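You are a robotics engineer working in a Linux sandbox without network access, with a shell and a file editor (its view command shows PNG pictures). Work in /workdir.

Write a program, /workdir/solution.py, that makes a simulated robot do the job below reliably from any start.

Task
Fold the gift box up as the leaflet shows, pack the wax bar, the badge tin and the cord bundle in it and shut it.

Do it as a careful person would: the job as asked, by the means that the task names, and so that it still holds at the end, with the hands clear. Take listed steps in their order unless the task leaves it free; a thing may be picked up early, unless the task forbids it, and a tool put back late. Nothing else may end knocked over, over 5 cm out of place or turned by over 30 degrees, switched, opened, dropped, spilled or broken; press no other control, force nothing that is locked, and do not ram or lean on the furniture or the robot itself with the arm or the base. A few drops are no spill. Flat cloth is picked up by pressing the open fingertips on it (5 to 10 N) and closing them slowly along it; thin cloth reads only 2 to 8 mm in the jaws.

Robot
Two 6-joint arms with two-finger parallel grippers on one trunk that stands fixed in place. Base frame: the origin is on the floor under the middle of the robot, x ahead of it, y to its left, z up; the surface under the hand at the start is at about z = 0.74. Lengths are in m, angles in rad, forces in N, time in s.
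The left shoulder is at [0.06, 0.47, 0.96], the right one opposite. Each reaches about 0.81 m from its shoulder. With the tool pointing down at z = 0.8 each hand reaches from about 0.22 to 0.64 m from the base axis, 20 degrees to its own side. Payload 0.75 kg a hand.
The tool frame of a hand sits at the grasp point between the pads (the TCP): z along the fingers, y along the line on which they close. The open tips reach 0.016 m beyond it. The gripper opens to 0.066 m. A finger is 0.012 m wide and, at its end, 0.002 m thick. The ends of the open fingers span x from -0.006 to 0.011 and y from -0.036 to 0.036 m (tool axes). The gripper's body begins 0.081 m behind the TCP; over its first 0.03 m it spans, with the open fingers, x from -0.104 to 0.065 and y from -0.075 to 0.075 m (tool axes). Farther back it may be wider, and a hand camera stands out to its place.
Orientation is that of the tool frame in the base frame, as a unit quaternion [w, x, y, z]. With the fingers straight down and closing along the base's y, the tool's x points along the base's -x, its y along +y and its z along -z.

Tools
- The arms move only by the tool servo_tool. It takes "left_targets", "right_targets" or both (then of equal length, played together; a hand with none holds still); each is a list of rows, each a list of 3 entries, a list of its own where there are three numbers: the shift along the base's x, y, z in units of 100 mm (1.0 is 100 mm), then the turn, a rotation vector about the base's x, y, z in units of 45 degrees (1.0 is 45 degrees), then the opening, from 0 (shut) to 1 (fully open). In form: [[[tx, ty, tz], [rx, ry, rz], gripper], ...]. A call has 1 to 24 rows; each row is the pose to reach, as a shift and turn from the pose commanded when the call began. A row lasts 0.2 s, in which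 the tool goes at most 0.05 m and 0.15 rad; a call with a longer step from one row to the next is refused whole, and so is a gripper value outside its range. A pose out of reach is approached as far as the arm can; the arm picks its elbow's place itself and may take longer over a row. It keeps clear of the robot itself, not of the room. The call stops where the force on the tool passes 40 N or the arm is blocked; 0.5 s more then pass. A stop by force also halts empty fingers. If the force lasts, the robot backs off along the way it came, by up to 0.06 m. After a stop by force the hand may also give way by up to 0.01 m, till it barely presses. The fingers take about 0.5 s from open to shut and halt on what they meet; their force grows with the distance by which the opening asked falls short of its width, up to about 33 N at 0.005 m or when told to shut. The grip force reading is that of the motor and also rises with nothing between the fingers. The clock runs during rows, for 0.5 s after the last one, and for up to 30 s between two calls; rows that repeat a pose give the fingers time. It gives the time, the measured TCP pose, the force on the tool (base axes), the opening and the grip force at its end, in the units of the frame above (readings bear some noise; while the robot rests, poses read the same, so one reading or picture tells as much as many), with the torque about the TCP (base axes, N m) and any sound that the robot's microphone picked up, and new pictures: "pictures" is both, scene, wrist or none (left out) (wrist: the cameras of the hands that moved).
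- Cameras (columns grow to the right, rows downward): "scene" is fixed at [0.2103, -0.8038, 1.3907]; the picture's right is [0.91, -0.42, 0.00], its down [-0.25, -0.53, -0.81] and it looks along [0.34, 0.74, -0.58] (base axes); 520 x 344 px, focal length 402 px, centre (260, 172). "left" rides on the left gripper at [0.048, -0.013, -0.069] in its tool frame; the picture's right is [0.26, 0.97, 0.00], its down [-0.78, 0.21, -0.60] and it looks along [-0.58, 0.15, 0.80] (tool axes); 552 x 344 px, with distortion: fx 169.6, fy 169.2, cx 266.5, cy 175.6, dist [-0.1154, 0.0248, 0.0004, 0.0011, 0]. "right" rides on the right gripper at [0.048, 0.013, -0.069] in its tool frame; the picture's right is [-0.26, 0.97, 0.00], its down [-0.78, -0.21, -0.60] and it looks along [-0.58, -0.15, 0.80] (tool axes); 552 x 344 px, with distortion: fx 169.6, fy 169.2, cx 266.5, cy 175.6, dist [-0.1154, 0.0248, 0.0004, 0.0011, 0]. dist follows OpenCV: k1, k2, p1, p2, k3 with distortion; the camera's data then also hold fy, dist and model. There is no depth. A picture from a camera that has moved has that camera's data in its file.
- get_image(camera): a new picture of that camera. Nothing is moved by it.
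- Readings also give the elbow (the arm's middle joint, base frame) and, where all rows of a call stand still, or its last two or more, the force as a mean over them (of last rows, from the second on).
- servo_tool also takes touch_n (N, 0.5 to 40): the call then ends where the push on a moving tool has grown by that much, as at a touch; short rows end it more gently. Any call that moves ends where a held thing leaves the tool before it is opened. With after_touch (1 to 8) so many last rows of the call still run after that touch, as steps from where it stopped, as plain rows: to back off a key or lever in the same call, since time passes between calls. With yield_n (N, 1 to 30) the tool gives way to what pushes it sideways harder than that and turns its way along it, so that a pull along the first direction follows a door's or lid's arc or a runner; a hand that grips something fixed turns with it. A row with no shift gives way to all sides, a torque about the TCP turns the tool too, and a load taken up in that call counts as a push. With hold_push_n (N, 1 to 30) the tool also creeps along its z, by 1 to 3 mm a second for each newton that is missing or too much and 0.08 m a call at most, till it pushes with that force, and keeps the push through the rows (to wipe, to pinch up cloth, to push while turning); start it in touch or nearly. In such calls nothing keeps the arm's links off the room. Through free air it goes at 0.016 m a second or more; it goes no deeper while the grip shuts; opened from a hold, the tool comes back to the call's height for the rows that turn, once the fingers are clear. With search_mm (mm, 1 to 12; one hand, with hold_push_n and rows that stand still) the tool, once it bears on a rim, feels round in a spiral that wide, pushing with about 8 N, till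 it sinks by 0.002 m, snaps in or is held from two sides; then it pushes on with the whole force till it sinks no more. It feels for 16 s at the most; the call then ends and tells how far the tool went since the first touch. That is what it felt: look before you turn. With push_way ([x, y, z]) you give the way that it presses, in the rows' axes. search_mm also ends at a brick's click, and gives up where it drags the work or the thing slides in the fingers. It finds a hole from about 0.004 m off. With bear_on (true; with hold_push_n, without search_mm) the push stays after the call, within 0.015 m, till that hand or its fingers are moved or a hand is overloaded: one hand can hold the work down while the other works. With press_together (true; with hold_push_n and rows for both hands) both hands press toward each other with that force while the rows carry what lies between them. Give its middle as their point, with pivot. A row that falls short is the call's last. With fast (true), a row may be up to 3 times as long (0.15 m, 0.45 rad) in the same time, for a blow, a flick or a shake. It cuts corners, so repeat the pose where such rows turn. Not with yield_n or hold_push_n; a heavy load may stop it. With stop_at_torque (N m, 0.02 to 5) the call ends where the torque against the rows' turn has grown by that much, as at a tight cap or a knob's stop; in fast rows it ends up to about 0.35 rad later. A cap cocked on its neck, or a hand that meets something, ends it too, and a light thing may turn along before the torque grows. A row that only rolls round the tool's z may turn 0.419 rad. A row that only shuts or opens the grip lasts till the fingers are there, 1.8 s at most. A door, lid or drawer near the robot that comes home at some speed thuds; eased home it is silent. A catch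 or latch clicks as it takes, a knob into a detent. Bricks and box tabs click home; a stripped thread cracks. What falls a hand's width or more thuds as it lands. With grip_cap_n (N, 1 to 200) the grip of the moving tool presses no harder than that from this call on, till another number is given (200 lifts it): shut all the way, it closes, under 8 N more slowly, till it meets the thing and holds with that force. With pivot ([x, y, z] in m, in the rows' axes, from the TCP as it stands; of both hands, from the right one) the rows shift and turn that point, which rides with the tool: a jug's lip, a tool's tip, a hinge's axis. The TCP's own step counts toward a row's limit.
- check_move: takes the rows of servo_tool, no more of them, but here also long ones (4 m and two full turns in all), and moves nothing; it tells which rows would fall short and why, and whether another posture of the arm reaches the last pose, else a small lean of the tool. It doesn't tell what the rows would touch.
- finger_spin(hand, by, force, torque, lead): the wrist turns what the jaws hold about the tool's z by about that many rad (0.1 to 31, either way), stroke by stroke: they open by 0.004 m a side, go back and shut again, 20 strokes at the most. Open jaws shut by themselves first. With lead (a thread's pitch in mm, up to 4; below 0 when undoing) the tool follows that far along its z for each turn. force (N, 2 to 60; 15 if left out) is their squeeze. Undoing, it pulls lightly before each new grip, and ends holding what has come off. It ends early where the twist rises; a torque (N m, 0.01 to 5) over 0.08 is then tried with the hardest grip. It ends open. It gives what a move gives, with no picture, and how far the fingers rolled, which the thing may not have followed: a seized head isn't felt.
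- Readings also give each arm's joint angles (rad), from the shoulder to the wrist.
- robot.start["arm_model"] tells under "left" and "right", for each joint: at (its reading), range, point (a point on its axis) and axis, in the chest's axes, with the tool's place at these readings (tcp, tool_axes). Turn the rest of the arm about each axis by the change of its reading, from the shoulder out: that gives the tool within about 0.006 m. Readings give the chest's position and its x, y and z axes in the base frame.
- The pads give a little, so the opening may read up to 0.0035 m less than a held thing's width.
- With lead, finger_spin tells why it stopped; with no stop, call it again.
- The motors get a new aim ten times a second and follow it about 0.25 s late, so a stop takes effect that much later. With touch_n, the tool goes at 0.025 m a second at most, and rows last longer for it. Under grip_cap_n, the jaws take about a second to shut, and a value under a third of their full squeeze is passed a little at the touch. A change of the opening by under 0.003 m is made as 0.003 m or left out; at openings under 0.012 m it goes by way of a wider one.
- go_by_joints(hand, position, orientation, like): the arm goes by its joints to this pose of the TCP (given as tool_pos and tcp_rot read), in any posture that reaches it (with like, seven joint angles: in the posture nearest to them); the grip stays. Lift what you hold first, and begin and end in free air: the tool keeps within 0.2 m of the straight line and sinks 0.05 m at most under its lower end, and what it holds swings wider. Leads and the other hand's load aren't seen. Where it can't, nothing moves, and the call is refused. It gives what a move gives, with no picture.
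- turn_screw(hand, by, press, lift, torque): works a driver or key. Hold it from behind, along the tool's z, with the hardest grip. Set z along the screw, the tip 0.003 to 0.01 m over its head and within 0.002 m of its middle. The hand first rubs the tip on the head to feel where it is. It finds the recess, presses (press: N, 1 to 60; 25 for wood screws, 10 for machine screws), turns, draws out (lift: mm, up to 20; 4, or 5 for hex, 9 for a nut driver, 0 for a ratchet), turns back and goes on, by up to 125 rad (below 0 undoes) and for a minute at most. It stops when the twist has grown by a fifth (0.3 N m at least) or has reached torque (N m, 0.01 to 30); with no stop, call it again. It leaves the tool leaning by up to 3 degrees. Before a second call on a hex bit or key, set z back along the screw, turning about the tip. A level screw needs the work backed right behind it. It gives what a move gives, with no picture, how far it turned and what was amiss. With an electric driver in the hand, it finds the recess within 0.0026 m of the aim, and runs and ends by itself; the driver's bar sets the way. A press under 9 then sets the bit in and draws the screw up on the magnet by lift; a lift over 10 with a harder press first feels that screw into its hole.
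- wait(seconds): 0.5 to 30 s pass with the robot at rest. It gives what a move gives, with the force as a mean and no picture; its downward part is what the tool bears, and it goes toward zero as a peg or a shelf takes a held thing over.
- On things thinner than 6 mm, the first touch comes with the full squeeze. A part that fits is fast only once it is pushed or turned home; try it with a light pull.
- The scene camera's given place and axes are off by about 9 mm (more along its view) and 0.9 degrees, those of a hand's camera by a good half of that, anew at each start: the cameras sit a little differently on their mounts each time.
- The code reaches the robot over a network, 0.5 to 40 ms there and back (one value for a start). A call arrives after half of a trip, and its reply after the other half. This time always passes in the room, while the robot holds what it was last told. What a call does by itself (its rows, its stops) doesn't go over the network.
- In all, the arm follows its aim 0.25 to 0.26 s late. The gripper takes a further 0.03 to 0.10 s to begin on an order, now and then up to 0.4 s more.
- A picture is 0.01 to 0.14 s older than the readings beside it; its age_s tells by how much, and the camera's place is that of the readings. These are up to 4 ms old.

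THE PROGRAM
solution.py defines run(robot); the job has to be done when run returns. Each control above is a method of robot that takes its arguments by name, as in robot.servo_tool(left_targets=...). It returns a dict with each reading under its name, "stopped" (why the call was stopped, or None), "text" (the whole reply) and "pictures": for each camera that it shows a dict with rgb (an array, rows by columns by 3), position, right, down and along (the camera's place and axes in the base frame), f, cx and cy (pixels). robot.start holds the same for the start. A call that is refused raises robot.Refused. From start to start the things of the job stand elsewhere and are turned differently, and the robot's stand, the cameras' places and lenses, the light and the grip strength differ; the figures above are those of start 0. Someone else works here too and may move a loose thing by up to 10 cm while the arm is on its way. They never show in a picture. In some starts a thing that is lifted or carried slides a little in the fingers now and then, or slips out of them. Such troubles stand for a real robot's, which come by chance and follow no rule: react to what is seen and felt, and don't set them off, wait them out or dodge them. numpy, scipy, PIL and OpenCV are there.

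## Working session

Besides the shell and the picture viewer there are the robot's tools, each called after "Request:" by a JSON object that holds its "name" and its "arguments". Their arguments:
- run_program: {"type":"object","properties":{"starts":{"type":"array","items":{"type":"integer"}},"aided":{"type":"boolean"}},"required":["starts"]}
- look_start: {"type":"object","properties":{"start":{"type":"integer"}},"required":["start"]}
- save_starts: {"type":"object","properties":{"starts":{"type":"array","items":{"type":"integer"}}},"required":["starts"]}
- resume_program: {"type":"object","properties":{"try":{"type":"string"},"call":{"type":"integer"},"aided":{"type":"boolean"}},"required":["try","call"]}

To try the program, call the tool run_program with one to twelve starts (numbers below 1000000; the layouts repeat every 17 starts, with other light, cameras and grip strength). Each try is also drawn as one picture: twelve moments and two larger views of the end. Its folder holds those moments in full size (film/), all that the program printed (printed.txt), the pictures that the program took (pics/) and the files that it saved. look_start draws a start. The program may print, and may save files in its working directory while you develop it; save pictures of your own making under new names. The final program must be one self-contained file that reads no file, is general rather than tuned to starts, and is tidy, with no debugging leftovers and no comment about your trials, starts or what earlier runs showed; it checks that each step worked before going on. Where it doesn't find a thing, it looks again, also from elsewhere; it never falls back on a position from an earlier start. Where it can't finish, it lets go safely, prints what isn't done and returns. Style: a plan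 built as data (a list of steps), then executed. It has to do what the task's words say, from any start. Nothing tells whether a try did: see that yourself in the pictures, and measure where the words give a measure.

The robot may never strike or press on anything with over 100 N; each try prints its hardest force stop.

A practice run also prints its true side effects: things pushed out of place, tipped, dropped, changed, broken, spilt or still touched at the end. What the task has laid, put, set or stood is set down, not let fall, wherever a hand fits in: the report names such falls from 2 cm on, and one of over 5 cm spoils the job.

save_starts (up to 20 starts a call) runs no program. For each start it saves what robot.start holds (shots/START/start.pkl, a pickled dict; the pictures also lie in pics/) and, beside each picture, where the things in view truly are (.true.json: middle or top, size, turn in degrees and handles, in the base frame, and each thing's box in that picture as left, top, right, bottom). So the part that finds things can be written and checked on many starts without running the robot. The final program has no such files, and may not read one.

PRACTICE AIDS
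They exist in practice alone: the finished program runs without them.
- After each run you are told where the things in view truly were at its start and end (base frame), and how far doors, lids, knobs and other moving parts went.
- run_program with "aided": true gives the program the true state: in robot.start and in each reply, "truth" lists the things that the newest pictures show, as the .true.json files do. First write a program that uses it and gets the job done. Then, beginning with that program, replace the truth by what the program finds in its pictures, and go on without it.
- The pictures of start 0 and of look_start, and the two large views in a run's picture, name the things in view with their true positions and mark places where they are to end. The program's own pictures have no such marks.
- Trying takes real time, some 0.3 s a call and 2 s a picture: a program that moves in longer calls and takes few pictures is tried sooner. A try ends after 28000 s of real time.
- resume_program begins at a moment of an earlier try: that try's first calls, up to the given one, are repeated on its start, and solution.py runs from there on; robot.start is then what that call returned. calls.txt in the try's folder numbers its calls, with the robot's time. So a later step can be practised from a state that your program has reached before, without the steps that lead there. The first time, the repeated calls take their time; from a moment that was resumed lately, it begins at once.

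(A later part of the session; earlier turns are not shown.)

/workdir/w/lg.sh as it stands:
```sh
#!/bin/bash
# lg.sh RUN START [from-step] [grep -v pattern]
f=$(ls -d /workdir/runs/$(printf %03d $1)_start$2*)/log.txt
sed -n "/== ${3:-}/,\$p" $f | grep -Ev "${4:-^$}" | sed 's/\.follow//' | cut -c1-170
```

```bash
cd /workdir && cat src/i_job.py src/z_plan.py
```

```text
    def put_in(self, item):
        """Carry the held item to the tray, lift it over the wall and set it on its seat."""
        def grips():
            return item.grips(self.box @ flat_pose(*SEATS[item.name], CARD), 180)
        arm = self.left
        grip = self.easiest(arm, grips(), lambda tool: [raised(tool, 60), tool])
        line = np.linspace(arm.aim[:3, 3], grip[:3, 3], 20)
        outside = line[PANELS['floor'].outside(apply(inv(self.box), line)[:, :2]) > 75]
        if len(outside):
            arm.travel(raised(pose(grip[:3, :3], outside[-1]), 30), None, 34)
        self.look(arm, 'both')
        grip = min(grips(), key=lambda tool: np.linalg.norm(rotvec(tool @ inv(grip))))
        if self.holds(item):
            arm.travel(raised(grip, 61), None, 68)
        self.lower(item, grip, 6)

    def lies_inside(self, item):
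        arm = self.left
        arm.travel(raised(arm.aim, TABLE_Z + 115 - tip_of(arm.aim)[2]), OPEN)
        if self.spot(item, arm.pictures('both'), TABLE_Z + CARD) >= 30:
            self.search_for(item)
        return PANELS['floor'].outside(apply(inv(self.box), self.places[item.name][:3, 3])[:2]) < -15

    def pack(self, item):
        for _ in range(5):
            self.pick(item)
            self.put_in(item)
            if self.lies_inside(item):
                return self.packed.add(item.name)
        raise Trouble(f'the {item.name} keeps slipping')

    # ------------------------------------------------------------ the lid

    def on_lid(self, tool, back, lid):
        """Where a pose on the flat lid gets to when the back wall and the lid are bent."""
        return self.box @ panel_poses({'back': back, 'lid': lid})['lid'] @ tool

    def together(self, pairs):
        """Move both hands at once through pairs of stops that lie close together, left and right."""
        targets = {}
        for arm, stops in zip((self.left, self.right), zip(*pairs)):
            targets.update(arm.targets([arm.rows([stop], np.inf, np.inf)[-1] for stop in stops]))
        reply = self.robot.servo_tool(**targets, pictures='none')
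        if self.left.halted(reply) | self.right.halted(reply):
            raise Trouble('the arms halted')

    def hold_tray(self):
        """Bear on the wax bar with the left hand, leaning away from the lid."""
        def on_bar(height):
            return self.box @ grip_pose((*SEATS[BAR.name][:2], CARD + 19 + height), -Y, 25, 90)
        arm = self.left
        if not arm.push.any():
            arm.travel(on_bar(60), 44, 85)
            self.look(arm)
            arm.follow(Stop(on_bar(30)), Stop(on_bar(6)))
            arm.press(on_bar(0), 13)

    def lift_lid(self):
        """Pinch a wing and lift the lid with it, long enough for the creases to keep it off the table."""
        def run(grip):
            return [self.on_lid(grip, angle, angle) for angle in np.linspace(0, 33, 7)]
        arm = self.right
        grip = self.easiest(arm, [grip_pose((s * WING_X, 222, 22), Y, 35, roll) for s in (1, -1) for roll in (90, -90)], run)
        arm.travel(raised(run(grip)[0], 50), 40, 80)
        self.look(arm)
        arm.follow(Stop(raised(run(grip)[0], 30)), Stop(run(grip)[0]), speed=12)
        arm.follow(Stop(opening=0), Stop(), Stop(), grip_cap_n=200)
        if 0.5 < arm.opening < 9:
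            arm.follow(*map(Stop, run(grip)[1:]), speed=10, turn=3)
            arm.wait(8)
            arm.follow(*map(Stop, run(grip)[:1:-1]), speed=14, turn=4)
        arm.follow(Stop(opening=40), Stop(), Stop(raised(arm.aim, 60)))
        self.shapes = [lid_shape(angle, angle, self.angles['flap'], 2.5) for angle in (11, 0)]
        self.recognise(arm)

    def behind_lid(self, total):
        """The open fingertips against the lid's outer face, with the back wall and the lid bent by so much in all."""
        lid = np.interp(total, (0, 78, 129, 180), (0, 39, 39, 90))
        spot = pose(p=(0, LID_Y + np.interp(total, (55, 100), (130, 95)), -4))
        lean = np.interp(total, (90, 170), (45, 28))
        return grip_pose(self.on_lid(spot, total - lid, lid)[:3, 3], self.box[:3, 1], lean, -90)

    def astride(self, lid, flap, off=0.0):
        """The left fingers astride the lid's front corner: the lower tip so far off the flap, the upper over the lid."""
        spot = apply(panel_poses({'back': 90, 'lid': lid, 'flap': flap})['flap'], (0, FLAP_Y + 24, -off))
        opening = np.interp(flap, (80, 92, 105), (42, 35, 29))
        return Stop(self.box @ grip_pose(spot, -Y, 50, 0, opening / 2), opening)

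    def atop(self, lid, lean, opening):
        """The left hand's upper fingertip on the lid, near its front edge."""
        spot = apply(panel_poses({'back': 90, 'lid': lid})['lid'], (0, FLAP_Y - 20, 0))
        return Stop(self.box @ grip_pose(spot, -Y, lean, 0, -opening / 2), opening)

    def swing_lid(self):
        """Swing the lid over the tray with the right hand; the left leaves the tray just in time."""
        arm = self.right
        start = self.behind_lid(7)
        back = pose(p=50 * self.box[:3, 1]) @ start
        arm.travel(raised(back, 50), OPEN, 130)
        arm.follow(Stop(back), Stop(start), speed=12)
        arm.follow(*(Stop(self.behind_lid(total)) for total in range(10, 116, 5)), speed=10)
        arm.wait(6)
        self.left.lift_off(50)
        self.left.follow(Stop(pose(p=-90 * self.box[:3, 1]) @ self.left.aim))
        arm.follow(*(Stop(self.behind_lid(total)) for total in (125, 135, 145, 156)), speed=5)

    def tuck_flap(self):
        """The left hand takes the lid over by its flap and bends that in, while the right backs the box."""
        def behind_box(off):
            return self.box @ grip_pose((0, HALF_D + 5 + off, 39), Y, 45, -90)

        def squeeze(lid, flap, force):
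            stop = self.astride(lid, flap)
            way = unit(apply(self.box, (0, HALF_D, WALL)) - tip_of(stop.pose))
            return stop._replace(push=force * way - 1.5 * Z), Stop(behind_box(0), push=-force * self.box[:3, 1])
        left, right = self.left, self.right
        left.travel(pose(p=-50 * self.box[:3, 1]) @ self.astride(62, 62).pose, 42, 90)
        self.estimate.expect(lid_shape(90, 62, self.angles['flap'], 3.5))
        self.estimate.expect_box(self.box, 5, 1)
        self.look(left, 'both')
        lid, rest = self.angles['lid'], self.angles['flap']
        if self.angles['back'] < 80:
            raise Trouble('the wings do not go in')
        left.follow(self.astride(lid, rest, 14), self.astride(lid, rest), squeeze(lid + 2, rest + 5, 2)[0], speed=6)
        right.follow(Stop(raised(right.aim, 20)), Stop(raised(behind_box(25), 60)), speed=14)
        self.estimate.expect(lid_shape(89, lid + 2, rest + 5, 2))
        self.glance(right)
        right.follow(Stop(behind_box(15)), Stop(behind_box(1)), speed=10)
        self.together([squeeze(*state) for state in np.linspace((lid + 2, rest + 5, 2), (lid + 4, 112, 8), 24)])
        if (left.lag - right.lag) @ self.box[:3, 1] > 6:
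            raise Trouble('the flap does not give')
        self.together([squeeze(angle, 112, 8) for angle in np.linspace(lid + 4, 79, 16)])
        self.together([squeeze(79, 112 - 7 * t, 8 - 5 * t) for t in np.linspace(0, 1, 5)])
        left.follow(*(self.atop(79, 50 - 30 * t, 29 + 21 * t)._replace(push=-3 * Z) for t in np.linspace(0, 1, 5)), turn=2.5)

    def press_lid(self):
        """Press the lid home, long enough for its creases to set."""
        left, right = self.left, self.right
        left.follow(*(self.atop(lid, 20, 50) for lid in (82, 86, 89)), speed=3)
        if left.lag[2] > -3:
            left.follow(self.atop(90, 20, 50)._replace(push=-9 * Z), speed=3)
            left.wait(12)
        right.follow(Stop(pose(p=40 * self.box[:3, 1]) @ right.aim, push=NO_PUSH))
        left.follow(Stop(push=NO_PUSH), Stop(raised(left.aim, 10)), speed=3)
        left.follow(Stop(raised(left.aim, 130)), speed=12)

    def shut(self):
        """Shut the lid and see, with both hands off, that it stays shut."""
        for _ in range(5):
            total = self.angles['back'] + self.angles['lid']
            if total > 174 and self.angles['flap'] > 70:
                return
            if total < 14:
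                self.bring_box(SHUTTING)
            if total < 115:
                self.hold_tray()
            if total < 14:
                self.lift_lid()
                continue
            flap = self.angles['flap']
            self.shapes = [lid_shape(89, 91, 88, 2), lid_shape(86, 82, 35, 4), lid_shape(86, 58, 40, 7),
                           lid_shape(87, 60, flap, 7), lid_shape(51, 45, flap, 7), lid_shape(30, 30, flap, 7)]
            self.swing_lid()
            self.tuck_flap()
            self.press_lid()
            self.park(self.right)
            self.left.wait(10)
            self.recognise(self.left)
        raise Trouble('the lid does not stay shut')

    # ------------------------------------------------------------ when a step goes wrong

    def let_go(self, arm):
        """Set down what a hand carries, ease its push and its grip, and lift it clear."""
        arm.wait(0.5)
        arm.give_up_aim()
        if arm is self.left and self.held:
            self.held = None
            arm.follow(Stop(raised(arm.aim, min(TABLE_Z + 7 - tip_of(arm.aim)[2], 0)), 0), speed=8)
        arm.follow(Stop(opening=np.clip(arm.opening + 10, 24, OPEN)), Stop(), Stop(), grip_cap_n=200)
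        arm.follow(Stop(raised(arm.aim, max(TABLE_Z + 130 - tip_of(arm.aim)[2], 0))), speed=12)

    def retire(self):
        """Take both hands away."""
        for action in (self.let_go, self.park):
            for arm in self.arms.values():
                with suppress(Trouble, self.robot.Refused):
                    action(arm)

    def carry_out(self, step):
        """Do a step; where it goes wrong, let go, look again and try once more."""
        self.shapes = [{}]
        for attempt in range(3):
            try:
                if attempt and self.near:
                    self.right.travel(grip_pose((*np.clip(self.box[:2, 3], (330, -450), (430, -120)), TABLE_Z + 230), Y), OPEN, 230)
                    self.recognise(self.right)
                step.action(self, *step.arguments)
                return True
            except (Trouble, self.robot.Refused) as trouble:
                print(f'{step.what}: {trouble}')
                self.retire()
        return False


# ---------------------------------------------------------------- the plan

Step = namedtuple('Step', 'what action arguments', defaults=((),))

PLAN = [
    Step('find the box', Job.find_box),
    Step('find the things to pack', Job.find_items),
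    Step('stand the sides up', Job.fold_sides),
    Step('move the things aside', Job.clear_away),
    Step('turn the back ears in', Job.tuck_ears, ('back',)),
    Step('lift the edge of the inner wall', Job.start_front),
    Step('turn the front ears in', Job.tuck_ears, ('front',)),
    Step('stand the front wall up', Job.raise_front),
    Step('roll the inner wall over till its tabs click', Job.latch_front),
    Step('stand the wings of the lid up', Job.fold_wings),
    Step('stand the flap of the lid up', Job.fold, ('flap', 55, 120, (180,))),
    Step('bring the box to the things', Job.bring_box, (PACKING,)),
    Step('pack the wax bar', Job.pack, (BAR,)),
    Step('pack the badge tin', Job.pack, (TIN,)),
    Step('pack the cord bundle', Job.pack, (CORD,)),
    Step('shut the lid', Job.shut),
]


def run(robot):
    job = Job(robot)
    for i, step in enumerate(PLAN):
        if not job.carry_out(step):
            print('Not done: ' + '; '.join(step.what for step in PLAN[i:]))
            return
    job.retire()
    print('The box is folded, packed and shut.')
```

```bash
cd /workdir && cat src/a_geom.py src/b_box.py src/d_kin.py
```

```text
import re
from collections import namedtuple
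from contextlib import suppress

import cv2
import numpy as np
from scipy.linalg import block_diag
from scipy.ndimage import map_coordinates
from scipy.spatial.transform import Rotation

# ---------------------------------------------------------------- geometry
# Lengths are in mm and angles in degrees; poses are 4 x 4 matrices.

TABLE_Z, TABLE_MIDDLE, TABLE_HALF = 740.0, (480, -230), (370, 640)
X, Y, Z = np.eye(3)
NOUGHT = np.zeros(3)


def vec(*values):
    return np.array(values, float)


def unit(v):
    return v / np.maximum(np.linalg.norm(v, axis=-1, keepdims=True), 1e-9)


def rot(axis, angle=None):
    """Rotation by an angle about an axis, or by a rotation vector."""
    v = np.asarray(axis, float)
    if angle is not None:
        v = unit(v) * angle
    return cv2.Rodrigues(np.radians(v))[0]


def rotvec(R):
    return Rotation.from_matrix(R[:3, :3]).as_rotvec(degrees=True)


def pose(R=None, p=None):
    T = np.eye(4)
    if R is not None:
        T[:3, :3] = R
    if p is not None:
        T[:3, 3] = p
    return T


def inv(T):
    return pose(T[:3, :3].T, -T[:3, :3].T @ T[:3, 3])


def apply(T, points):
    return np.asarray(points, float) @ T[:3, :3].T + T[:3, 3]


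def turn_about(point, axis, angle):
    R = rot(axis, angle)
    return pose(R, point - R @ point)


def flat_pose(x, y, yaw, z=TABLE_Z):
    return pose(rot(Z, yaw), (x, y, z))


def yaw_of(T):
    return np.degrees(np.arctan2(T[1, 0], T[0, 0]))


def wrap(angle, period=360.0):
    return (angle + period / 2) % period - period / 2


def blend(A, B, t, point):
    """A pose between two others, with this point of their own frame on a straight line."""
    R = rot(t * rotvec(B[:3, :3] @ A[:3, :3].T)) @ A[:3, :3]
    return pose(R, (1 - t) * apply(A, point) + t * apply(B, point) - R @ point)


def apart(A, B):
    """By how far and by what angle two poses differ."""
    return float(np.linalg.norm((A - B)[:3, 3])), float(np.linalg.norm(rotvec(A @ inv(B))))


def orthonormal(R):
    u, _, vt = np.linalg.svd(R)
    return u @ vt


# ---------------------------------------------------------------- the box
# Box frame: origin on the table under the middle of the floor, y toward the lid.

CARD = 3.0
HALF_W, HALF_D, WALL = 76.5, 81.5, 51.0
EAR_Y, TOP_Y, INNER_Y, LID_Y, FLAP_Y, WING_X = 78.2, 132.6, 139.3, 132.4, 285.0, 72.0


def band(x0, y0, x1, y1):
    return [(-x0, y0), (x0, y0), (x1, y1), (-x1, y1)]


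def make_panels():
    """name: (parent, point on the crease, way from the crease into the panel, outline)."""
    panels = {
        'floor': (None, None, None, band(HALF_W, -HALF_D, HALF_W, HALF_D)),
        'front': ('floor', (0, -HALF_D), (0, -1), band(HALF_W, -HALF_D, HALF_W, -TOP_Y)),
        'rim': ('front', (0, -TOP_Y), (0, -1), band(73.5, -TOP_Y, 73.5, -INNER_Y)),
        'inner': ('rim', (0, -INNER_Y), (0, -1), band(73.0, -INNER_Y, 70.5, -187.5)),
        'back': ('floor', (0, HALF_D), (0, 1), band(HALF_W, HALF_D, HALF_W, LID_Y)),
        'lid': ('back', (0, LID_Y), (0, 1), band(WING_X, LID_Y, WING_X, FLAP_Y)),
        'flap': ('lid', (0, FLAP_Y), (0, 1), band(67.0, FLAP_Y, 55.5, 328.0)),
    }
    wing = [(WING_X, 138), (82, 141), (92, 148), (104, 163), (115, 186), (115, 262), (WING_X, 279)]
    for s, tag in ((1, '+'), (-1, '-')):
        def mirror(outline, sy=1):
            return [(s * x, sy * y) for x, y in outline]
        side = [(HALF_W, -EAR_Y), (127.5, -EAR_Y), (127.5, EAR_Y), (HALF_W, EAR_Y)]
        panels['side' + tag] = ('floor', (s * HALF_W, 0), (s, 0), mirror(side))
        for sy, name, end in ((-1, 'front ear', 138.0), (1, 'back ear', 136.0)):
            ear = [(79.5, EAR_Y), (125.5, EAR_Y), (125.5, end - 20), (116.5, end), (79.5, end)]
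            panels[name + tag] = ('side' + tag, (s * 102.5, sy * EAR_Y), (0, sy), mirror(ear, sy))
        panels['wing' + tag] = ('lid', (s * WING_X, 209), (s, 0), mirror(wing))
        tab = [(25, -187.5), (58, -187.5), (56, -190.5), (27, -190.5)]
        panels['tab' + tag] = ('inner', (s * 41.5, -187.5), (0, -1), mirror(tab))
    return panels


class Panel:
    """A convex piece of the flat blank and the crease that it hangs on."""

    def __init__(self, parent, point, way, outline):
        self.parent = parent
        corners = np.array(outline, float)
        ahead = np.roll(corners, -1, 0)
        if np.sum(corners[:, 0] * ahead[:, 1] - corners[:, 1] * ahead[:, 0]) < 0:
            corners = corners[::-1]
        self.corners = corners
        self.edges = np.roll(corners, -1, 0) - corners
        self.normals = unit(self.edges[:, ::-1] * (1, -1))
        self.offsets = np.sum(self.normals * corners, 1)
        if parent:
            self.point = vec(*point, CARD / 2)
            self.way = vec(*way, 0)
            self.axis = np.cross(self.way, Z)

    def outside(self, xy):
        """How far flat points lie outside the outline (negative inside)."""
        return np.max(xy @ self.normals.T - self.offsets, -1)


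PANELS = {name: Panel(*data) for name, data in make_panels().items()}


def panel_poses(angles):
    """For each panel, the move from its place in the flat blank to its folded place."""
    poses = {}
    for name, panel in PANELS.items():
        if panel.parent is None:
            poses[name] = np.eye(4)
        elif angles.get(name):
            poses[name] = poses[panel.parent] @ turn_about(panel.point, panel.axis, angles[name])
        else:
            poses[name] = poses[panel.parent]
    return poses


def hangs_on(name, crease):
    return name is not None and (name == crease or hangs_on(PANELS[name].parent, crease))


def edge_points(step=5.0):
    """Points along the cuts and creases of the flat blank: panel index, place, outward normal, is a crease."""
    rows = []
    for i, (name, panel) in enumerate(PANELS.items()):
        children = [p for p in PANELS.values() if p.parent == name]
        for corner, edge, normal in zip(panel.corners, panel.edges, panel.normals):
            count = int(np.linalg.norm(edge) / step)
            for t in (np.arange(count) + 0.5) / max(count, 1):
                point = corner + t * edge
                beyond = point + 0.5 * normal
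                if panel.parent is None or PANELS[panel.parent].outside(beyond) > 0:
                    creased = any(child.outside(beyond) <= 0 for child in children)
                    rows.append((i, (*point, CARD / 2), (*normal, 0), creased))
    return [np.array(column) for column in zip(*rows)]


CREASES = [name for name in PANELS if name != 'floor' and not name.startswith('tab')]
EDGE_PANEL, EDGE_POINT, EDGE_NORMAL, EDGE_CREASED = edge_points()
EDGE_MOVES = np.array([[hangs_on(name, crease) for crease in CREASES] for name in PANELS])[EDGE_PANEL]


def card_points(angles, inset=0.0):
    """The edge points of the folded box, so far in from the edges."""
    poses = np.array(list(panel_poses(angles).values()))[EDGE_PANEL]
    return np.einsum('nij,nj->ni', poses[:, :3, :3], EDGE_POINT - inset * EDGE_NORMAL) + poses[:, :3, 3]


def first_hit(poses, eye, points):
    """Share of the way from the eye to each point at which the ray first meets card."""
    nearest = np.full(len(points), np.inf)
    for name, panel in PANELS.items():
        back = inv(poses[name])
        start = apply(back, eye)
        ray = apply(back, points) - start
        t = (CARD / 2 - start[2]) / np.where(abs(ray[:, 2]) < 1e-6, 1e-6, ray[:, 2])
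        hit = (t > 0) & (panel.outside(start[:2] + t[:, None] * ray[:, :2]) < 0)
        nearest = np.where(hit, np.minimum(nearest, t), nearest)
    return nearest


# ---------------------------------------------------------------- arm kinematics

UPPER_ARM, ELBOW_OFFSET, FOREARM, HAND = 305.8, 11.23, 300.0, 199.7
JOINT_RANGE = np.degrees([[-3.05, 3.05], [-1.815, 1.2217], [0.035, 3.1], [-3.05, 3.05], [-1.83, 2.199], [-3.05, 3.05]])

STIFFNESS = vec(250, 330, 250, 60, 65, 40)  # N m / rad
FRICTION = vec(0.23, 0.67, 0.48, 0.17, 0.13, 0.31)  # by so much a moving joint trails its command
SAG = np.array([[0, 0, 0], [0.86, 0.6, 0.2], [0, 0.57, 0], [0, 0, 0.41], [0, 0, 0.36], [0, 0, 0]])  # per level link


def shoulder_of(side):
    return vec(60, 470 if side == 'left' else -470, 960)


def joints_for(side, tool, near=None):
    """Joint angles for a tool pose (the wrist posture nearest to `near`), or None out of reach."""
    wrist = tool[:3, 3] - HAND * tool[:3, 2] - shoulder_of(side)
    distance = np.linalg.norm(wrist)
    if distance >= UPPER_ARM + FOREARM:
        return None
    bend = np.degrees(np.arccos((distance ** 2 - UPPER_ARM ** 2 - FOREARM ** 2) / (2 * UPPER_ARM * FOREARM)))
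    inner = np.degrees(np.arcsin(FOREARM * np.sin(np.radians(bend)) / distance))
    q1 = np.degrees(np.arctan2(wrist[1], wrist[0]))
    q2 = np.degrees(np.arccos(wrist[2] / distance)) - inner - ELBOW_OFFSET
    q3 = bend + ELBOW_OFFSET
    R = (rot(Z, q1) @ rot(Y, q2 + q3)).T @ tool[:3, :3]
    q4, q5, q6 = np.degrees([np.arctan2(R[1, 2], R[0, 2]), np.arccos(np.clip(R[2, 2], -1, 1)),
                             np.arctan2(R[2, 1], -R[2, 0])])
    s = -1 if side == 'left' else 1
    options = [vec(s * q1, q2, q3, s * q4, q5, s * q6), vec(s * q1, q2, q3, s * q4 + 180, -q5, s * q6 + 180)]
    if near is None:
        return options[0]
    options = [near + wrap(q - near) for q in options]
    return min(options, key=lambda q: np.abs(q - near).sum())


def joint_margin(q):
    return -90.0 if q is None else np.min(np.minimum(q - JOINT_RANGE[:, 0], JOINT_RANGE[:, 1] - q))


def arm_links(side, q):
    """At these joint angles: each joint's axis, a point on each axis, and the tool's pose."""
    s = -1 if side == 'left' else 1
    swing = rot(Z, s * q[0])
    forearm = swing @ rot(Y, q[1] + q[2])
    bent = forearm @ rot(Z, s * q[3]) @ rot(Y, q[4])
    shoulder = shoulder_of(side)
    elbow = shoulder + UPPER_ARM * (swing @ rot(Y, q[1] + ELBOW_OFFSET))[:, 2]
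    wrist = elbow + FOREARM * forearm[:, 2]
    axes = np.array([s * Z, swing[:, 1], swing[:, 1], s * forearm[:, 2], bent[:, 1], s * bent[:, 2]])
    points = np.array([shoulder, shoulder, elbow, wrist, wrist, wrist])
    return axes, points, pose(bent @ rot(Z, s * q[5]), wrist + HAND * bent[:, 2])


def tool_at(side, q):
    return arm_links(side, q)[2]


def give(side, q, push):
    """How far the joints give way under the arm's weight and a push of the fingertips (N)."""
    axes, points, tool = arm_links(side, q)
    links = unit(np.array([points[2] - points[1], points[3] - points[2], tool[:3, 2]]))
    sag = np.sum(SAG * (axes @ np.cross(links, -Z).T), 1)
    torque = np.sum(axes * np.cross((apply(tool, TIP) - points) / 1000, push), 1)
    return sag - np.degrees(torque / STIFFNESS)
```

```bash
cd /workdir && cat src/e_track.py; cat exp/devkit.py exp/all.py build.sh
```

```text
# ---------------------------------------------------------------- tracking the box

class Outline:
    """Where a camera (posed in the box frame) should see card against the bare table."""

    def __init__(self, picture, camera, box, angles, chosen=slice(None)):
        poses = panel_poses(angles)
        stack = np.array(list(poses.values()))[EDGE_PANEL[chosen]]
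        R, eye, back = stack[:, :3, :3], camera[:3, 3], inv(camera)
        middle = np.einsum('nij,nj->ni', R, EDGE_POINT[chosen]) + stack[:, :3, 3]
        outward = np.einsum('nij,nj->ni', R, EDGE_NORMAL[chosen])
        tangent = np.cross(R[:, :, 2], outward)
        across = unit(np.cross(tangent, middle - eye))
        across *= np.where(np.sum(across * outward, 1) < 0, -1, 1)[:, None]
        face = R[:, :, 2] * np.sign(np.sum(across * R[:, :, 2], 1))[:, None]
        self.points = middle + CARD / 2 * np.where(EDGE_CREASED[chosen, None], across, face)
        self.moves = EDGE_MOVES[chosen]
        self.picture, self.back, self.poses = picture, back, poses
        self.pixels = self.project(self.points)
        way = (self.project(self.points + 0.1 * tangent) - self.pixels) / 0.1
        self.weight = np.minimum(np.linalg.norm(way, axis=1) / 0.8, 1) if picture.name != 'scene' else np.ones(len(way))
        self.normal = unit(way)[:, ::-1] * (1, -1)
        self.normal *= np.sign(np.sum(self.normal * (self.project(self.points + across) - self.pixels), 1))[:, None]
        rays = middle - eye
        far = np.linalg.norm(rays, axis=1)
        behind = apply(box, eye + rays * eye[2] / np.maximum(-rays[:, 2:], 1e-3))
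        self.free = picture.shows(apply(back, self.points), 4) & (far > 70) & (abs(behind[:, :2] - TABLE_MIDDLE) < TABLE_HALF).all(1)
        pixel = far[:, None] / picture.focal[0]
        for gap in (0.5 + 1.5 * pixel, 0.5 + 4 * pixel):
            self.free &= np.isinf(first_hit(poses, eye, self.points + across * gap))

    def project(self, points):
        return self.picture.project(apply(self.back, points))

    def agreement(self, gap=3.0):
        """For each point, from 1 (card inside and table outside) to -1 (the picture contradicts it)."""
        inside, outside = self.pixels - gap * self.normal, self.pixels + gap * self.normal
        card, table, lit = self.picture.card, self.picture.table, self.picture.lit
        wrong = np.maximum(sample(table, inside) * sample(lit, inside), sample(card, outside) * sample(lit, outside))
        return self.free * self.weight * (sample(card, inside) * sample(table, outside) - wrong)

    def match(self, reach):
        """How far along its normal each point's edge lies in the picture, and where one was found."""
        offsets = np.arange(-np.max(reach), np.max(reach) + 0.01, 0.5)
        n = self.normal[:, None]
        grid = self.pixels[:, None] + n * offsets[:, None]
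        picture = self.picture
        step = sample(picture.bluish, grid + n) - sample(picture.bluish, grid - n)
        score = step * (sample(picture.card, grid - 3 * n) > 0.5) * (sample(picture.table, grid + 3 * n) > 0.5)
        score *= abs(offsets) <= np.reshape(reach, (-1, 1))
        best = np.argmax(score * (1 - 0.4 * abs(offsets) / offsets[-1]), 1)
        near = np.maximum(score - 0.6 * score.max(1, keepdims=True), 0) * (abs(offsets - offsets[best, None]) < 1.6)
        return near @ offsets / np.maximum(near.sum(1), 1e-6), self.free & (score.max(1) > 8) & (near.sum(1) > 0)

    def slopes(self):
        """Pixels along the normals for a turn and a shift of the whole box, and for a turn of each crease."""
        pull = np.stack([np.sum((self.project(self.points + 0.01 * e) - self.pixels) * self.normal, 1) / 0.01
                         for e in np.eye(3)], 1)
        columns = []
        for name in CREASES:
            panel, T = PANELS[name], self.poses[name]
            columns.append(np.cross(self.points - apply(T, panel.point), pull) @ (T[:3, :3] @ panel.axis))
        return np.hstack([np.radians(np.cross(self.points, pull)), pull, np.radians(np.array(columns).T) * self.moves])


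class Estimate:
    """A Kalman filter over the box's place, its creases, and the errors of the joints and cameras."""

    JOINTS = {'left': slice(4, 10), 'right': slice(10, 16)}
    CAMERAS = {'scene': slice(16, 22), 'left': slice(22, 28), 'right': slice(28, 34)}
    FOLDS = slice(34, None)
    JITTER = vec(0.15, 0.15, 0.15, 0.5, 0.5, 0.5)
    locked = ()

    def __init__(self, mounts):
        self.mounts = mounts
        self.x = np.r_[0, 0, 0, TABLE_Z, np.zeros(30 + len(CREASES))]
        joints, hand = (0.3, 0.5, 0.5, 1.5, 1.8, 1.8), (0.4, 0.4, 0.4, 0.3, 0.3, 0.3)
        spread = np.r_[20, 20, 5, 1.5, joints, joints, 0.7, 0.7, 0.7, 7, 7, 7, hand, hand, [0.1] * len(CREASES)]
        self.P = np.diag(spread ** 2)

    @property
    def box(self):
        return flat_pose(*self.x[:4])

    @property
    def angles(self):
        return dict(zip(CREASES, self.x[self.FOLDS]))

    @property
    def loose(self):
        """The bent creases that nothing holds."""
        return [name for name, angle in self.angles.items() if abs(angle) > 5 and name not in self.locked]

    def offsets(self, side):
        return self.x[self.JOINTS[side]]

    def spread(self, crease):
        i = self.FOLDS.start + CREASES.index(crease)
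        return np.sqrt(self.P[i, i])

    def reset(self, i, value, spread):
        self.x[i] = value
        self.P[i, :] = self.P[:, i] = 0
        self.P[i, i] = spread ** 2

    def expect_box(self, box, shift, turn):
        for i, (value, spread) in enumerate(((box[0, 3], shift), (box[1, 3], shift), (yaw_of(box), turn))):
            self.reset(i, value, spread)

    def expect_crease(self, crease, angle, spread):
        self.reset(self.FOLDS.start + CREASES.index(crease), angle, spread)

    def expect(self, shape):
        """A shape gives some creases an angle and a spread each."""
        for crease, (angle, spread) in shape.items():
            self.expect_crease(crease, angle, spread)

    def lock(self, angles):
        self.locked = (*self.locked, *angles)
        for crease, angle in angles.items():
            self.expect_crease(crease, angle, 0.1)

    def loosen(self):
        """Allow for small moves of the box, its bent creases and the joints since the last look."""
        joints = [0.03, 0.04, 0.04, 0.12, 0.12, 0.12]
        creases = [0.3 * (name in self.loose) for name in CREASES]
        self.P += np.diag(np.r_[0.8, 0.8, 0.25, 0, joints, joints, np.zeros(18), creases] ** 2)

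    def camera(self, picture, x=None):
        """The true pose of the camera that took a picture."""
        x = self.x if x is None else x
        error = x[self.CAMERAS[picture.name]]
        if picture.name == 'scene':
            return pose(rot(error[:3]) @ picture.read_pose[:3, :3], picture.read_pose[:3, 3] + error[3:])
        tool = tool_at(picture.name, picture.joints + x[self.JOINTS[picture.name]])
        R = rot(error[:3])
        return tool @ pose(R, TIP - R @ TIP + error[3:]) @ self.mounts[picture.name]

    def view(self, picture, u):
        """The camera's pose in the box frame; u is the state followed by this one picture's own error."""
        return inv(flat_pose(*u[:4])) @ self.camera(picture, u) @ pose(rot(u[-6:-3]), u[-3:])

    def outline(self, picture, u, chosen=slice(None)):
        return Outline(picture, self.view(picture, u), flat_pose(*u[:4]), dict(zip(CREASES, u[self.FOLDS])), chosen)

    def slopes(self, picture, u, outline):
        """Pixels along the outline's normals for a change of each entry of u."""
        H = np.zeros((6 + len(CREASES), len(u)))
        H[6:, self.FOLDS.start:-6] = np.eye(len(CREASES))
        here = self.view(picture, u)
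        used = np.r_[0:4, self.JOINTS.get(picture.name, slice(0, 0)), self.CAMERAS[picture.name], -6:0]
        for i in used:
            move = here @ inv(self.view(picture, u + 0.01 * np.eye(len(u))[i]))
            H[:6, i] = np.r_[rotvec(move), move[:3, 3]] / 0.01
        return outline.slopes() @ H

    def scan(self, picture, u, crease, spread):
        """The angle of a doubtful crease at which the outline agrees best with the picture."""
        i = self.FOLDS.start + CREASES.index(crease)
        chosen = EDGE_MOVES[:, CREASES.index(crease)]
        angles = np.arange(max(u[i] - 4 * spread, -60 if 'ear' in crease else 0), u[i] + 3 * spread, 2.0)
        scores = [self.outline(picture, u + (a - u[i]) * np.eye(len(u))[i], chosen).agreement().sum()
                  - 0.5 * ((a - u[i]) / spread) ** 2 for a in angles]
        return angles[np.argmax(scores)] if max(scores) > 3 else u[i]

    def fit(self, picture):
        """The state that explains a picture best, its covariance, and how many outline points agree and disagree."""
        prior = np.r_[self.x, np.zeros(6)]
        P = block_diag(self.P, np.diag(self.JITTER ** 2))
        known, u = np.linalg.inv(P), prior.copy()
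        doubtful = [name for name in CREASES if self.spread(name) > 6]
        firm = ~EDGE_MOVES[:, [CREASES.index(name) for name in doubtful]].any(1)
        for turn, limit in enumerate((40, 26, 14, 7, 4, 5, 3, 2.5)):
            if turn == 5:
                for name in doubtful:
                    u[self.FOLDS.start + CREASES.index(name)] = self.scan(picture, u, name, self.spread(name))
            outline = self.outline(picture, u)
            J = self.slopes(picture, u, outline)
            reach = np.minimum(2.5 + 3.5 * np.sqrt(np.sum((J @ P) * J, 1)), limit)
            gaps, found = outline.match(reach)
            found &= firm | (turn >= 5)
            J, gaps, step = J[found], gaps[found], np.zeros(len(u))
            for soft in (max(limit / 2, 1.0), max(limit / 4, 0.8), max(limit / 6, 0.6)):
                weight = outline.weight[found] / (1 + ((gaps - J @ step) / soft) ** 2) / 1.2 ** 2
                information = known + (J.T * weight) @ J
                step = np.linalg.solve(information, (J.T * weight) @ gaps + known @ (prior - u))
            u += step
        agreement = self.outline(picture, u).agreement()
        surprise = (u - prior) @ known @ (u - prior)
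        return u[:-6], np.linalg.inv(information)[:-6, :-6], agreement.clip(0).sum(), -agreement.clip(None, 0).sum(), surprise

    def update(self, picture):
        """Take a picture in if it shows the box about where it is thought to be; gives how well it agrees."""
        x, P, right, wrong, surprise = self.fit(picture)
        score = right - 3 * wrong - 10 - 5 * max(surprise - 60, 0)
        if score > 0:
            self.x, self.P = x, P
        return score if score > 0 or wrong > 15 or surprise > 60 else 0

    def search(self, pictures, shift, turn):
        """Places within so much of the expected one, best first, where the box would cover card and no table."""
        points = card_points(self.angles, 9)[::8]
        steps = np.arange(-shift, shift + 1, 14.0)
        shifts = np.array([(dx, dy, 0) for dx in steps for dy in steps])
        views = [(p, inv(self.camera(p)), p.card - 1.5 * p.table) for p in pictures]
        found = []
        for yaw in self.x[2] + np.arange(-turn, turn + 1, 6.0):
            places = apply(flat_pose(*self.x[:2], yaw, self.x[3]), points) + shifts[:, None]
            score = np.zeros(len(shifts))
            for picture, back, plane in views:
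                seen = apply(back, places)
                score += np.sum(sample(plane, picture.project(seen), 0) * picture.shows(seen, 0), 1)
            found.append((score.max(), *(self.x[:2] + shifts[score.argmax(), :2]), yaw))
        return [flat_pose(*place) for _, *place in sorted(found, reverse=True)[:4]]
import pickle,signal,sys,copy,traceback,time
np.set_printoptions(precision=1,suppress=True,linewidth=220)
def _too_long(*a): raise TimeoutError('watchdog')
SH={'back wall':'back','right back ear':'back ear+','left back ear':'back ear-','lid':'lid','right side':'side+','left side':'side-','right lid wing':'wing+','left lid wing':'wing-','front wall':'front','right front ear':'front ear+','left front ear':'front ear-','wall top':'rim','inner wall':'inner','lid flap':'flap'}
AB=lambda n: n.replace('front ear','fe').replace('back ear','be').replace('side','s').replace('wing','w')
class Spy:
    def __init__(s,r,n=0): s.r=r; s.start=r.start; s.n=n; s.ang={}; s.T={}; s.Bt=None; s.t=0; s.last={}; s.note(r.start); s.Refused=getattr(r,'Refused',Exception)
    def note(s,r):
        s.last=r; s.t=r.get('t',s.t); T={t['name']:t for t in r.get('truth',[])}; s.T.update(T)
        s.ang.update({SH[n[9:]]:t['now'] for n,t in T.items() if n[9:] in SH})
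        if 'gift box' in T: b=T['gift box']; s.Bt=flat_pose(b['centre'][0]*1e3,b['centre'][1]*1e3,b['yaw']); s.tilt=b['tilt']; s.bz=b['centre'][2]*1e3-741.5
    def __getattr__(s,k):
        f=getattr(s.r,k)
        def g(**a):
            s.n+=1
            if s.n>3000: raise TimeoutError('too many calls')
            r=f(**a); s.note(r); return r
        return g
D=type('D',(),{})(); D.log=[]; D.verbose=1; D.fine=.9; D.shown={}; D.depth=0
def _truth():
    sp=D.spy
    if sp.Bt is None: return ''
    ch={n:a for n,a in sp.ang.items() if abs(a-D.shown.get(n,0))>D.fine}; D.shown.update(ch)
    return f"| {sp.Bt[0,3]:.0f},{sp.Bt[1,3]:.0f},{yaw_of(sp.Bt):.0f}"+(f" tilt{sp.tilt} z{sp.bz:.0f}" if sp.tilt or abs(sp.bz)>1.2 else '')+' '+' '.join(f"{AB(n)}={a:.{1 if D.fine<.5 else 0}f}" for n,a in ch.items())
def _caller():
    f=sys._getframe(2); names=[]
    while f and not isinstance(f.f_locals.get('self',f.f_locals.get('j')),Job):
        names.append(f.f_code.co_name); f=f.f_back
    return (f"{f.f_code.co_name}." if f else '')+(names[-1] if names else '')
def _show(arm,tag):
    B=inv(arm.estimate.box); T=B@arm.tool; w=arm.opening; r=D.spy.last
    extra=[l[:90] for l in r.get('text','').split('\n') if l and not l.startswith(('t:','left_','right_','chest','truth','right joints','left joints','stops so far'))]
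    e=apply(B,tip_of(arm.tool))-apply(B,tip_of(arm.aim)); F=B[:3,:3]@arm.force
    print(f"#{D.spy.n} {D.spy.t:.0f}s {tag} {arm.side[0]} [{' '.join('%.0f'%v for v in tip_of(T))}] L{np.degrees(np.arccos(min(1,-T[2,2]))):.0f} e[{' '.join('%.1f'%v for v in e)}] F[{' '.join('%.0f'%v for v in F)}]{(' M[%.1f %.1f]'%tuple((B[:3,:3]@arm.moment)[:2])) if D.fine<.3 else ''} w{w:.1f}/{arm.grip:.0f}",_truth(),*extra)
_send,_wait,_update=Arm.send,Arm.wait,Estimate.update
def send(self,*a,**k):
    tag=_caller(); D.depth+=1
    try: r=_send(self,*a,**k)
    except Trouble: D.depth==1 and _show(self,tag+' HALT'); raise
    finally: D.depth-=1
    if k.get('pictures','none')=='none' and not D.depth: _show(self,tag)
    return r
def wait(self,seconds): _wait(self,seconds); _show(self,'wait')
def update(self,p):
    x0,P0=self.x.copy(),self.P.copy(); f=self.fit(p); keep=self.fit; self.fit=lambda p: f
    try: ok=_update(self,p)
    finally: del self.fit
    _keep(p,x0,P0,self)
    ang=' '.join(f"{AB(n)}={a:.0f}({D.spy.ang.get(n,0):.0f})" for n,a in self.angles.items() if abs(a-x0[34+CREASES.index(n)])>1 or abs(a-D.spy.ang.get(n,a))>3)
    err='' if D.spy.Bt is None else wrap(self.x[:3]-(*D.spy.Bt[:2,3],yaw_of(D.spy.Bt)))
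    print(f"#{D.spy.n} look {p.name[0]} {f[2]:.0f}/{f[3]:.0f}/{f[4]:.0f}{'' if ok>0 else ' REJECTED' if ok else ' blind'} moved{wrap(self.x[:3]-x0[:3])} err{err} {ang}")
    return ok
def _keep(p,x0,P0,est):
    name=f'my_{D.spy.n:03d}_{p.name}.png'
    if not D.dry: cv2.imwrite(name,p.rgb[...,::-1])
    D.log.append(dict(n=D.spy.n,file=name,name=p.name,joints=p.joints,data={k:v for k,v in p._data.items() if k!='rgb'},x0=x0,P0=P0,x=est.x.copy(),P=est.P.copy(),mounts=est.mounts,ang=dict(D.spy.ang),Bt=D.spy.Bt,T=copy.deepcopy(D.spy.T)))
_pic=Picture.__init__
def pic_init(self,name,data,joints=None): _pic(self,name,data,joints); self._data=data
Arm.send,Arm.wait,Estimate.update,Picture.__init__=send,wait,update,pic_init
_spot=Job.spot
def spot(self,item,pictures,*a):
    m=_spot(self,item,pictures,*a); t=D.spy.T.get(item.name); P=self.places.get(item.name)
    if pictures is not getattr(self,'first',None):
        for p in pictures: _keep(p,self.estimate.x.copy(),self.estimate.P.copy(),self.estimate)
    print(f"#{D.spy.n} spot {item.name[:3]} miss {m:.1f}",'' if P is None else f"at {P[0,3]:.0f},{P[1,3]:.0f},{wrap(yaw_of(P),180):.0f}",'' if not t else f"true {t['centre'][0]*1e3:.0f},{t['centre'][1]*1e3:.0f},{wrap(t['yaw'],180):.0f} z{t['centre'][2]*1e3:.0f} tilt{t['tilt']}")
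    return m
Job.spot=spot
def snap(job,arm,which='both'):
    for p in arm.pictures(which): _keep(p,job.estimate.x.copy(),job.estimate.P.copy(),job.estimate)
    print(f'#{D.spy.n} snap',_truth())
def freeze(job):
    def flat(o):
        if isinstance(o,Arm): return ('ARM',o.side)
        if isinstance(o,dict): return {k:flat(v) for k,v in o.items()}
        if hasattr(o,'__dict__') and type(o).__name__ in globals(): return ('OBJ',type(o).__name__,flat(o.__dict__))
        if isinstance(o,list): return [flat(v) for v in o]
        return o
    return pickle.dumps(dict(job=flat({k:v for k,v in job.__dict__.items() if k not in('robot','arms','estimate','first')}),est=job.estimate.__dict__,
        arms={s:{k:v for k,v in a.__dict__.items() if k not in('robot','estimate')} for s,a in job.arms.items()},n=D.spy.n,ang=D.spy.ang))
def thaw(state,robot):
    d=pickle.loads(state); job=Job.__new__(Job); job.robot=D.spy=Spy(robot,d['n']); D.spy.ang={**d['ang'],**D.spy.ang}; D.shown=dict(D.spy.ang)
    job.estimate=Estimate.__new__(Estimate); job.estimate.__dict__=d['est']; job.arms={}
    for s,v in d['arms'].items():
        a=job.arms[s]=Arm.__new__(Arm); a.__dict__=v; a.robot=job.robot; a.estimate=job.estimate
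    def un(o):
        if isinstance(o,tuple) and o and isinstance(o[0],str) and o[0]=='ARM': return job.arms[o[1]]
        if isinstance(o,tuple) and o and isinstance(o[0],str) and o[0]=='OBJ': x=globals()[o[1]].__new__(globals()[o[1]]); x.__dict__=un(o[2]); return x
        if isinstance(o,dict): return {k:un(v) for k,v in o.items()}
        if isinstance(o,list): return [un(v) for v in o]
        return o
    job.__dict__.update(un(d['job'])); return job
def dev_run(robot,steps,real=3600):
    """steps: list of (name, function of the job)"""
    signal.signal(signal.SIGALRM,_too_long); signal.alarm(real); signal.signal(signal.SIGVTALRM,_too_long); signal.setitimer(signal.ITIMER_VIRTUAL,900)
    import io,builtins; D.out=io.StringIO(); keep=sys.stdout
    if type(robot).__name__!='Fake': sys.stdout=D.out
    D.dry=type(robot).__name__=='Fake'; states={}; t0=time.time()
    if STATE: job=thaw(STATE,robot); steps=steps[[n for n,_ in steps].index(FROM):]
    else: D.spy=Spy(robot); job=Job(D.spy)
    if D.dry: robot.attach(job)
    try:
        for name,f in steps:
            states[name]=(D.spy.n,freeze(job)); print(f'== {name} at call {D.spy.n}'); f(job)
        states['END']=(D.spy.n,freeze(job))
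    except Exception as e: print('FAILED',repr(e)[:150],[(f.name,f.lineno) for f in traceback.extract_tb(e.__traceback__)][1:])
    finally:
        signal.alarm(0)
        if not D.dry: pickle.dump(D.log,open('log.pkl','wb')); pickle.dump(states,open('states.pkl','wb'))
        print('END call',D.spy.n,f'real {time.time()-t0:.0f}s',' '.join(f"{AB(n)}={a:.0f}" for n,a in D.spy.ang.items()))
        sys.stdout=keep
        if not D.dry: open('log.txt','w').write(D.out.getvalue()); print(''.join(D.out.getvalue().splitlines(True)[-2:]))
def chain(j,arm):
    if D.dry: return
    T=inv(j.box)@arm.tool; tips=[apply(T,TIP+s*arm.opening/2*Y) for s in (1,-1)]; tips.sort(key=lambda p:p[1]); P=panel_poses(D.spy.ang)
    a=apply(inv(P['inner']),tips[1]); b=apply(inv(P['front']),tips[0])
    print(f"   inner r {-a[1]-INNER_Y:.0f} off {-a[2]:.1f}  outer r {-b[1]-HALF_D:.0f} off {-b[2]:.1f}  front {D.spy.ang['front']:.0f} curl {D.spy.ang['rim']+D.spy.ang['inner']:.0f}")
_together=Job.together
def together(self,pairs): _together(self,pairs); _show(self.left,'both'); _show(self.right,'both')
Job.together=together
def _do(j,step):
    D.fine=.4 if step.action in (Job.shut,Job.latch_front) else .9
    if not j.carry_out(step): raise Trouble('gave up: '+step.what)
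NAMES='find items sides clear backears startfront frontears raise latch wings flap topack bar tin cord shut'.split()
STEPS=[(n,lambda j,s=s:_do(j,s)) for n,s in zip(NAMES,PLAN)]+[('retire',lambda j:(j.retire(),snap(j,j.right,'scene')))]
def run(robot): dev_run(robot,STEPS,7000)
#!/bin/bash
# build.sh EXP [RUNDIR STEP [FROM]]
cd /workdir; cat src/[a-z]_*.py exp/devkit.py exp/$1.py > solution.py
python3 - "$@" >> solution.py <<'Q'
import sys,pickle
if len(sys.argv)>2:
    n,st=pickle.load(open(f'/workdir/runs/{sys.argv[2]}/states.pkl','rb'))[sys.argv[3]]
    print('STATE=',repr(st)); print('FROM=',repr(sys.argv[-1])); print('resume',sys.argv[2],'call',n,file=sys.stderr)
else: print('STATE=None')
Q
grep -n "while " src/*.py exp/$1.py | grep -v '#' | grep -v '"""'
true
```

```bash
cd /workdir && grep -h -o -E "(stopped|Stopped)[^|]*" runs/051_start*/log.txt | sed -E 's/[0-9]+/N/g' | sort | uniq -c | sort -rn | head -20; grep -h "held thing" runs/051_start*/log.txt | head -8 | cut -c1-330; cat w/acts.py | head -40; cat w/ed.py
```

```text
      8 stopped in row N (left hand): the held thing left the tool; the commanded pose is now the 
      3 stopped in row N (left hand): the force on the tool passed its limit at N N (the readings are from after the stop); the commanded pose is now the measured one
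      3 stopped in row N (left hand): the force on the tool passed its limit at N N (the readings
      2 stopped in row N (right hand): the force on the tool passed its limit at N N (the readings are from after the stop); the commanded pose is now the measured one
      2 stopped in row N (right hand): the force on the tool passed its limit at N N (the reading
#314 671s pry.follow l [0 -153 20] L41 e[0.0 0.0 0.0] F[4 -5 2] w47.5/0 | 338,-3,180 rim=8 inner=38 stopped in row 6 (left hand): the held thing left the tool; the commanded pose is now the 
#383 837s roll_over.follow l [2 -76 13] L2 e[0.0 0.0 0.0] F[1 -2 0] w15.8/2 | 339,-10,180 front=89.2 rim=67.7 inner=103.0 stopped in row 4 (left hand): the held thing left the tool; the commanded pose is now the 
#451 964s roll_over.follow l [7 -81 5] L1 e[0.0 0.0 0.0] F[-2 2 1] w4.3/0 | 346,-102,179 be+=84.6 be-=84.6 rim=33.7 inner=147.1 stopped in row 3 (left hand): the held thing left the tool; the commanded pose is now the 
#394 833s roll_over.follow l [-1 -71 18] L6 e[0.0 0.0 0.0] F[-0 1 2] w25.1/4 | 339,-9,-179 inner=56.6 fe+=91.0 rim=97.4 s-=90.0 stopped in row 7 (left hand): the held thing left the tool; the commanded pose is now the 
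#395 750s pry.follow l [-1 -152 20] L41 e[0.0 0.0 0.0] F[0 -1 2] w49.2/2 | 348,-1,-180 rim=8 inner=39 stopped in row 6 (left hand): the held thing left the tool; the commanded pose is now the 
#462 917s roll_over.follow l [3 -71 15] L6 e[0.0 0.0 0.0] F[-0 1 -0] w25.8/1 | 348,-10,-180 s+=86.9 fe+=89.5 rim=51.0 inner=105.5 s-=86.8 fe-=89.5 stopped in row 7 (left hand): the held thing left the tool; the commanded pose is now the 
#463 919s roll_over.follow l [-2 -73 18] L3 e[0.0 0.0 0.0] F[-3 3 -1] w14.7/3 | 352,-13,179 tilt1 z2 back=1.0 front=90.0 rim=52.8 inner=117.8 s-=87.5 stopped in row 7 (left hand): the held thing left the tool; the commanded pose is now the 
#527 1035s roll_over.follow l [6 -86 2] L2 e[0.0 0.0 0.0] F[0 -0 3] w4.5/16 | 353,-76,179 back=-0.5 front=0.2 inner=42.2 stopped in row 3 (left hand): the held thing left the tool; the commanded pose is now the 
"""acts.py RUN START... : one line per step with the sequence of actions and resulting true angles"""
import re,sys,glob
for s in sys.argv[2:]:
    f=glob.glob(f'/workdir/runs/{int(sys.argv[1]):03d}_start{s}/log.txt')+glob.glob(f'/workdir/runs/{int(sys.argv[1]):03d}_start{s}_*/log.txt')
    print('---',s); seq=[]; last=None; t=0; t0=0; ch={}; box=''
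    def flush():
        global ch
        if last: seq.append(last+(':'+box if last in('carry','drag') else '')+(('('+','.join(f'{k}{v}' for k,v in ch.items())+')') if ch else ''))
        ch={}
    name=None
    for l in open(f[0]):
        if l.startswith(('==','END')):
            flush(); last=None
            if name and seq: print(f'{name} {t-t0}s',' '.join(seq)[:700])
            name=l.split()[1]; seq=[]; t0=t; continue
        if re.match('[a-z]',l): flush(); last=None; seq.append('!!'+l.split(': ',1)[-1][:45].strip()); continue
        m=re.match(r'#\d+ (\d+)s (\w+)\S* .*\| (\S+)(.*)',l)
        if not m: continue
        t=int(m[1]); a=m[2].replace('_box','').replace('look_at_flap','L')
        if a in('wait','park','level_by_feel','let_go','hold_down','tuck_ears','both','carry_out','lower'): a=last
        if a!=last: flush(); last=a
        box=m[3]; ch.update({k:round(float(v)) for k,v in re.findall(r'([a-z+-]+)=(-?[\d.]+)',m[4]) if k[:2] not in('fe','be') or a=='turn_ear' and float(v)>40})
        if 'click' in l: ch['CLICK']=''
def edit(path):
    global s,P
    P='/workdir/'+path; s=open(P).read()
def save(): open(P,'w').write(s)
def swap(start,end,new):
    global s
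    a=s.index(start); b=s.index(end,a) if end else len(s); s=s[:a]+new+s[b:]; save()
def rep(a,b):
    global s
    assert a in s,a
    s=s.replace(a,b); save()
```

```bash
cd /workdir && W=190 w/lg.sh 051 4 latch 'look|pictures' | tail -45 | cut -c1-190
```

```text
ls: cannot access '/workdir/runs/041_start4*': No such file or directory
sed: can't read /log.txt: No such file or directory
```

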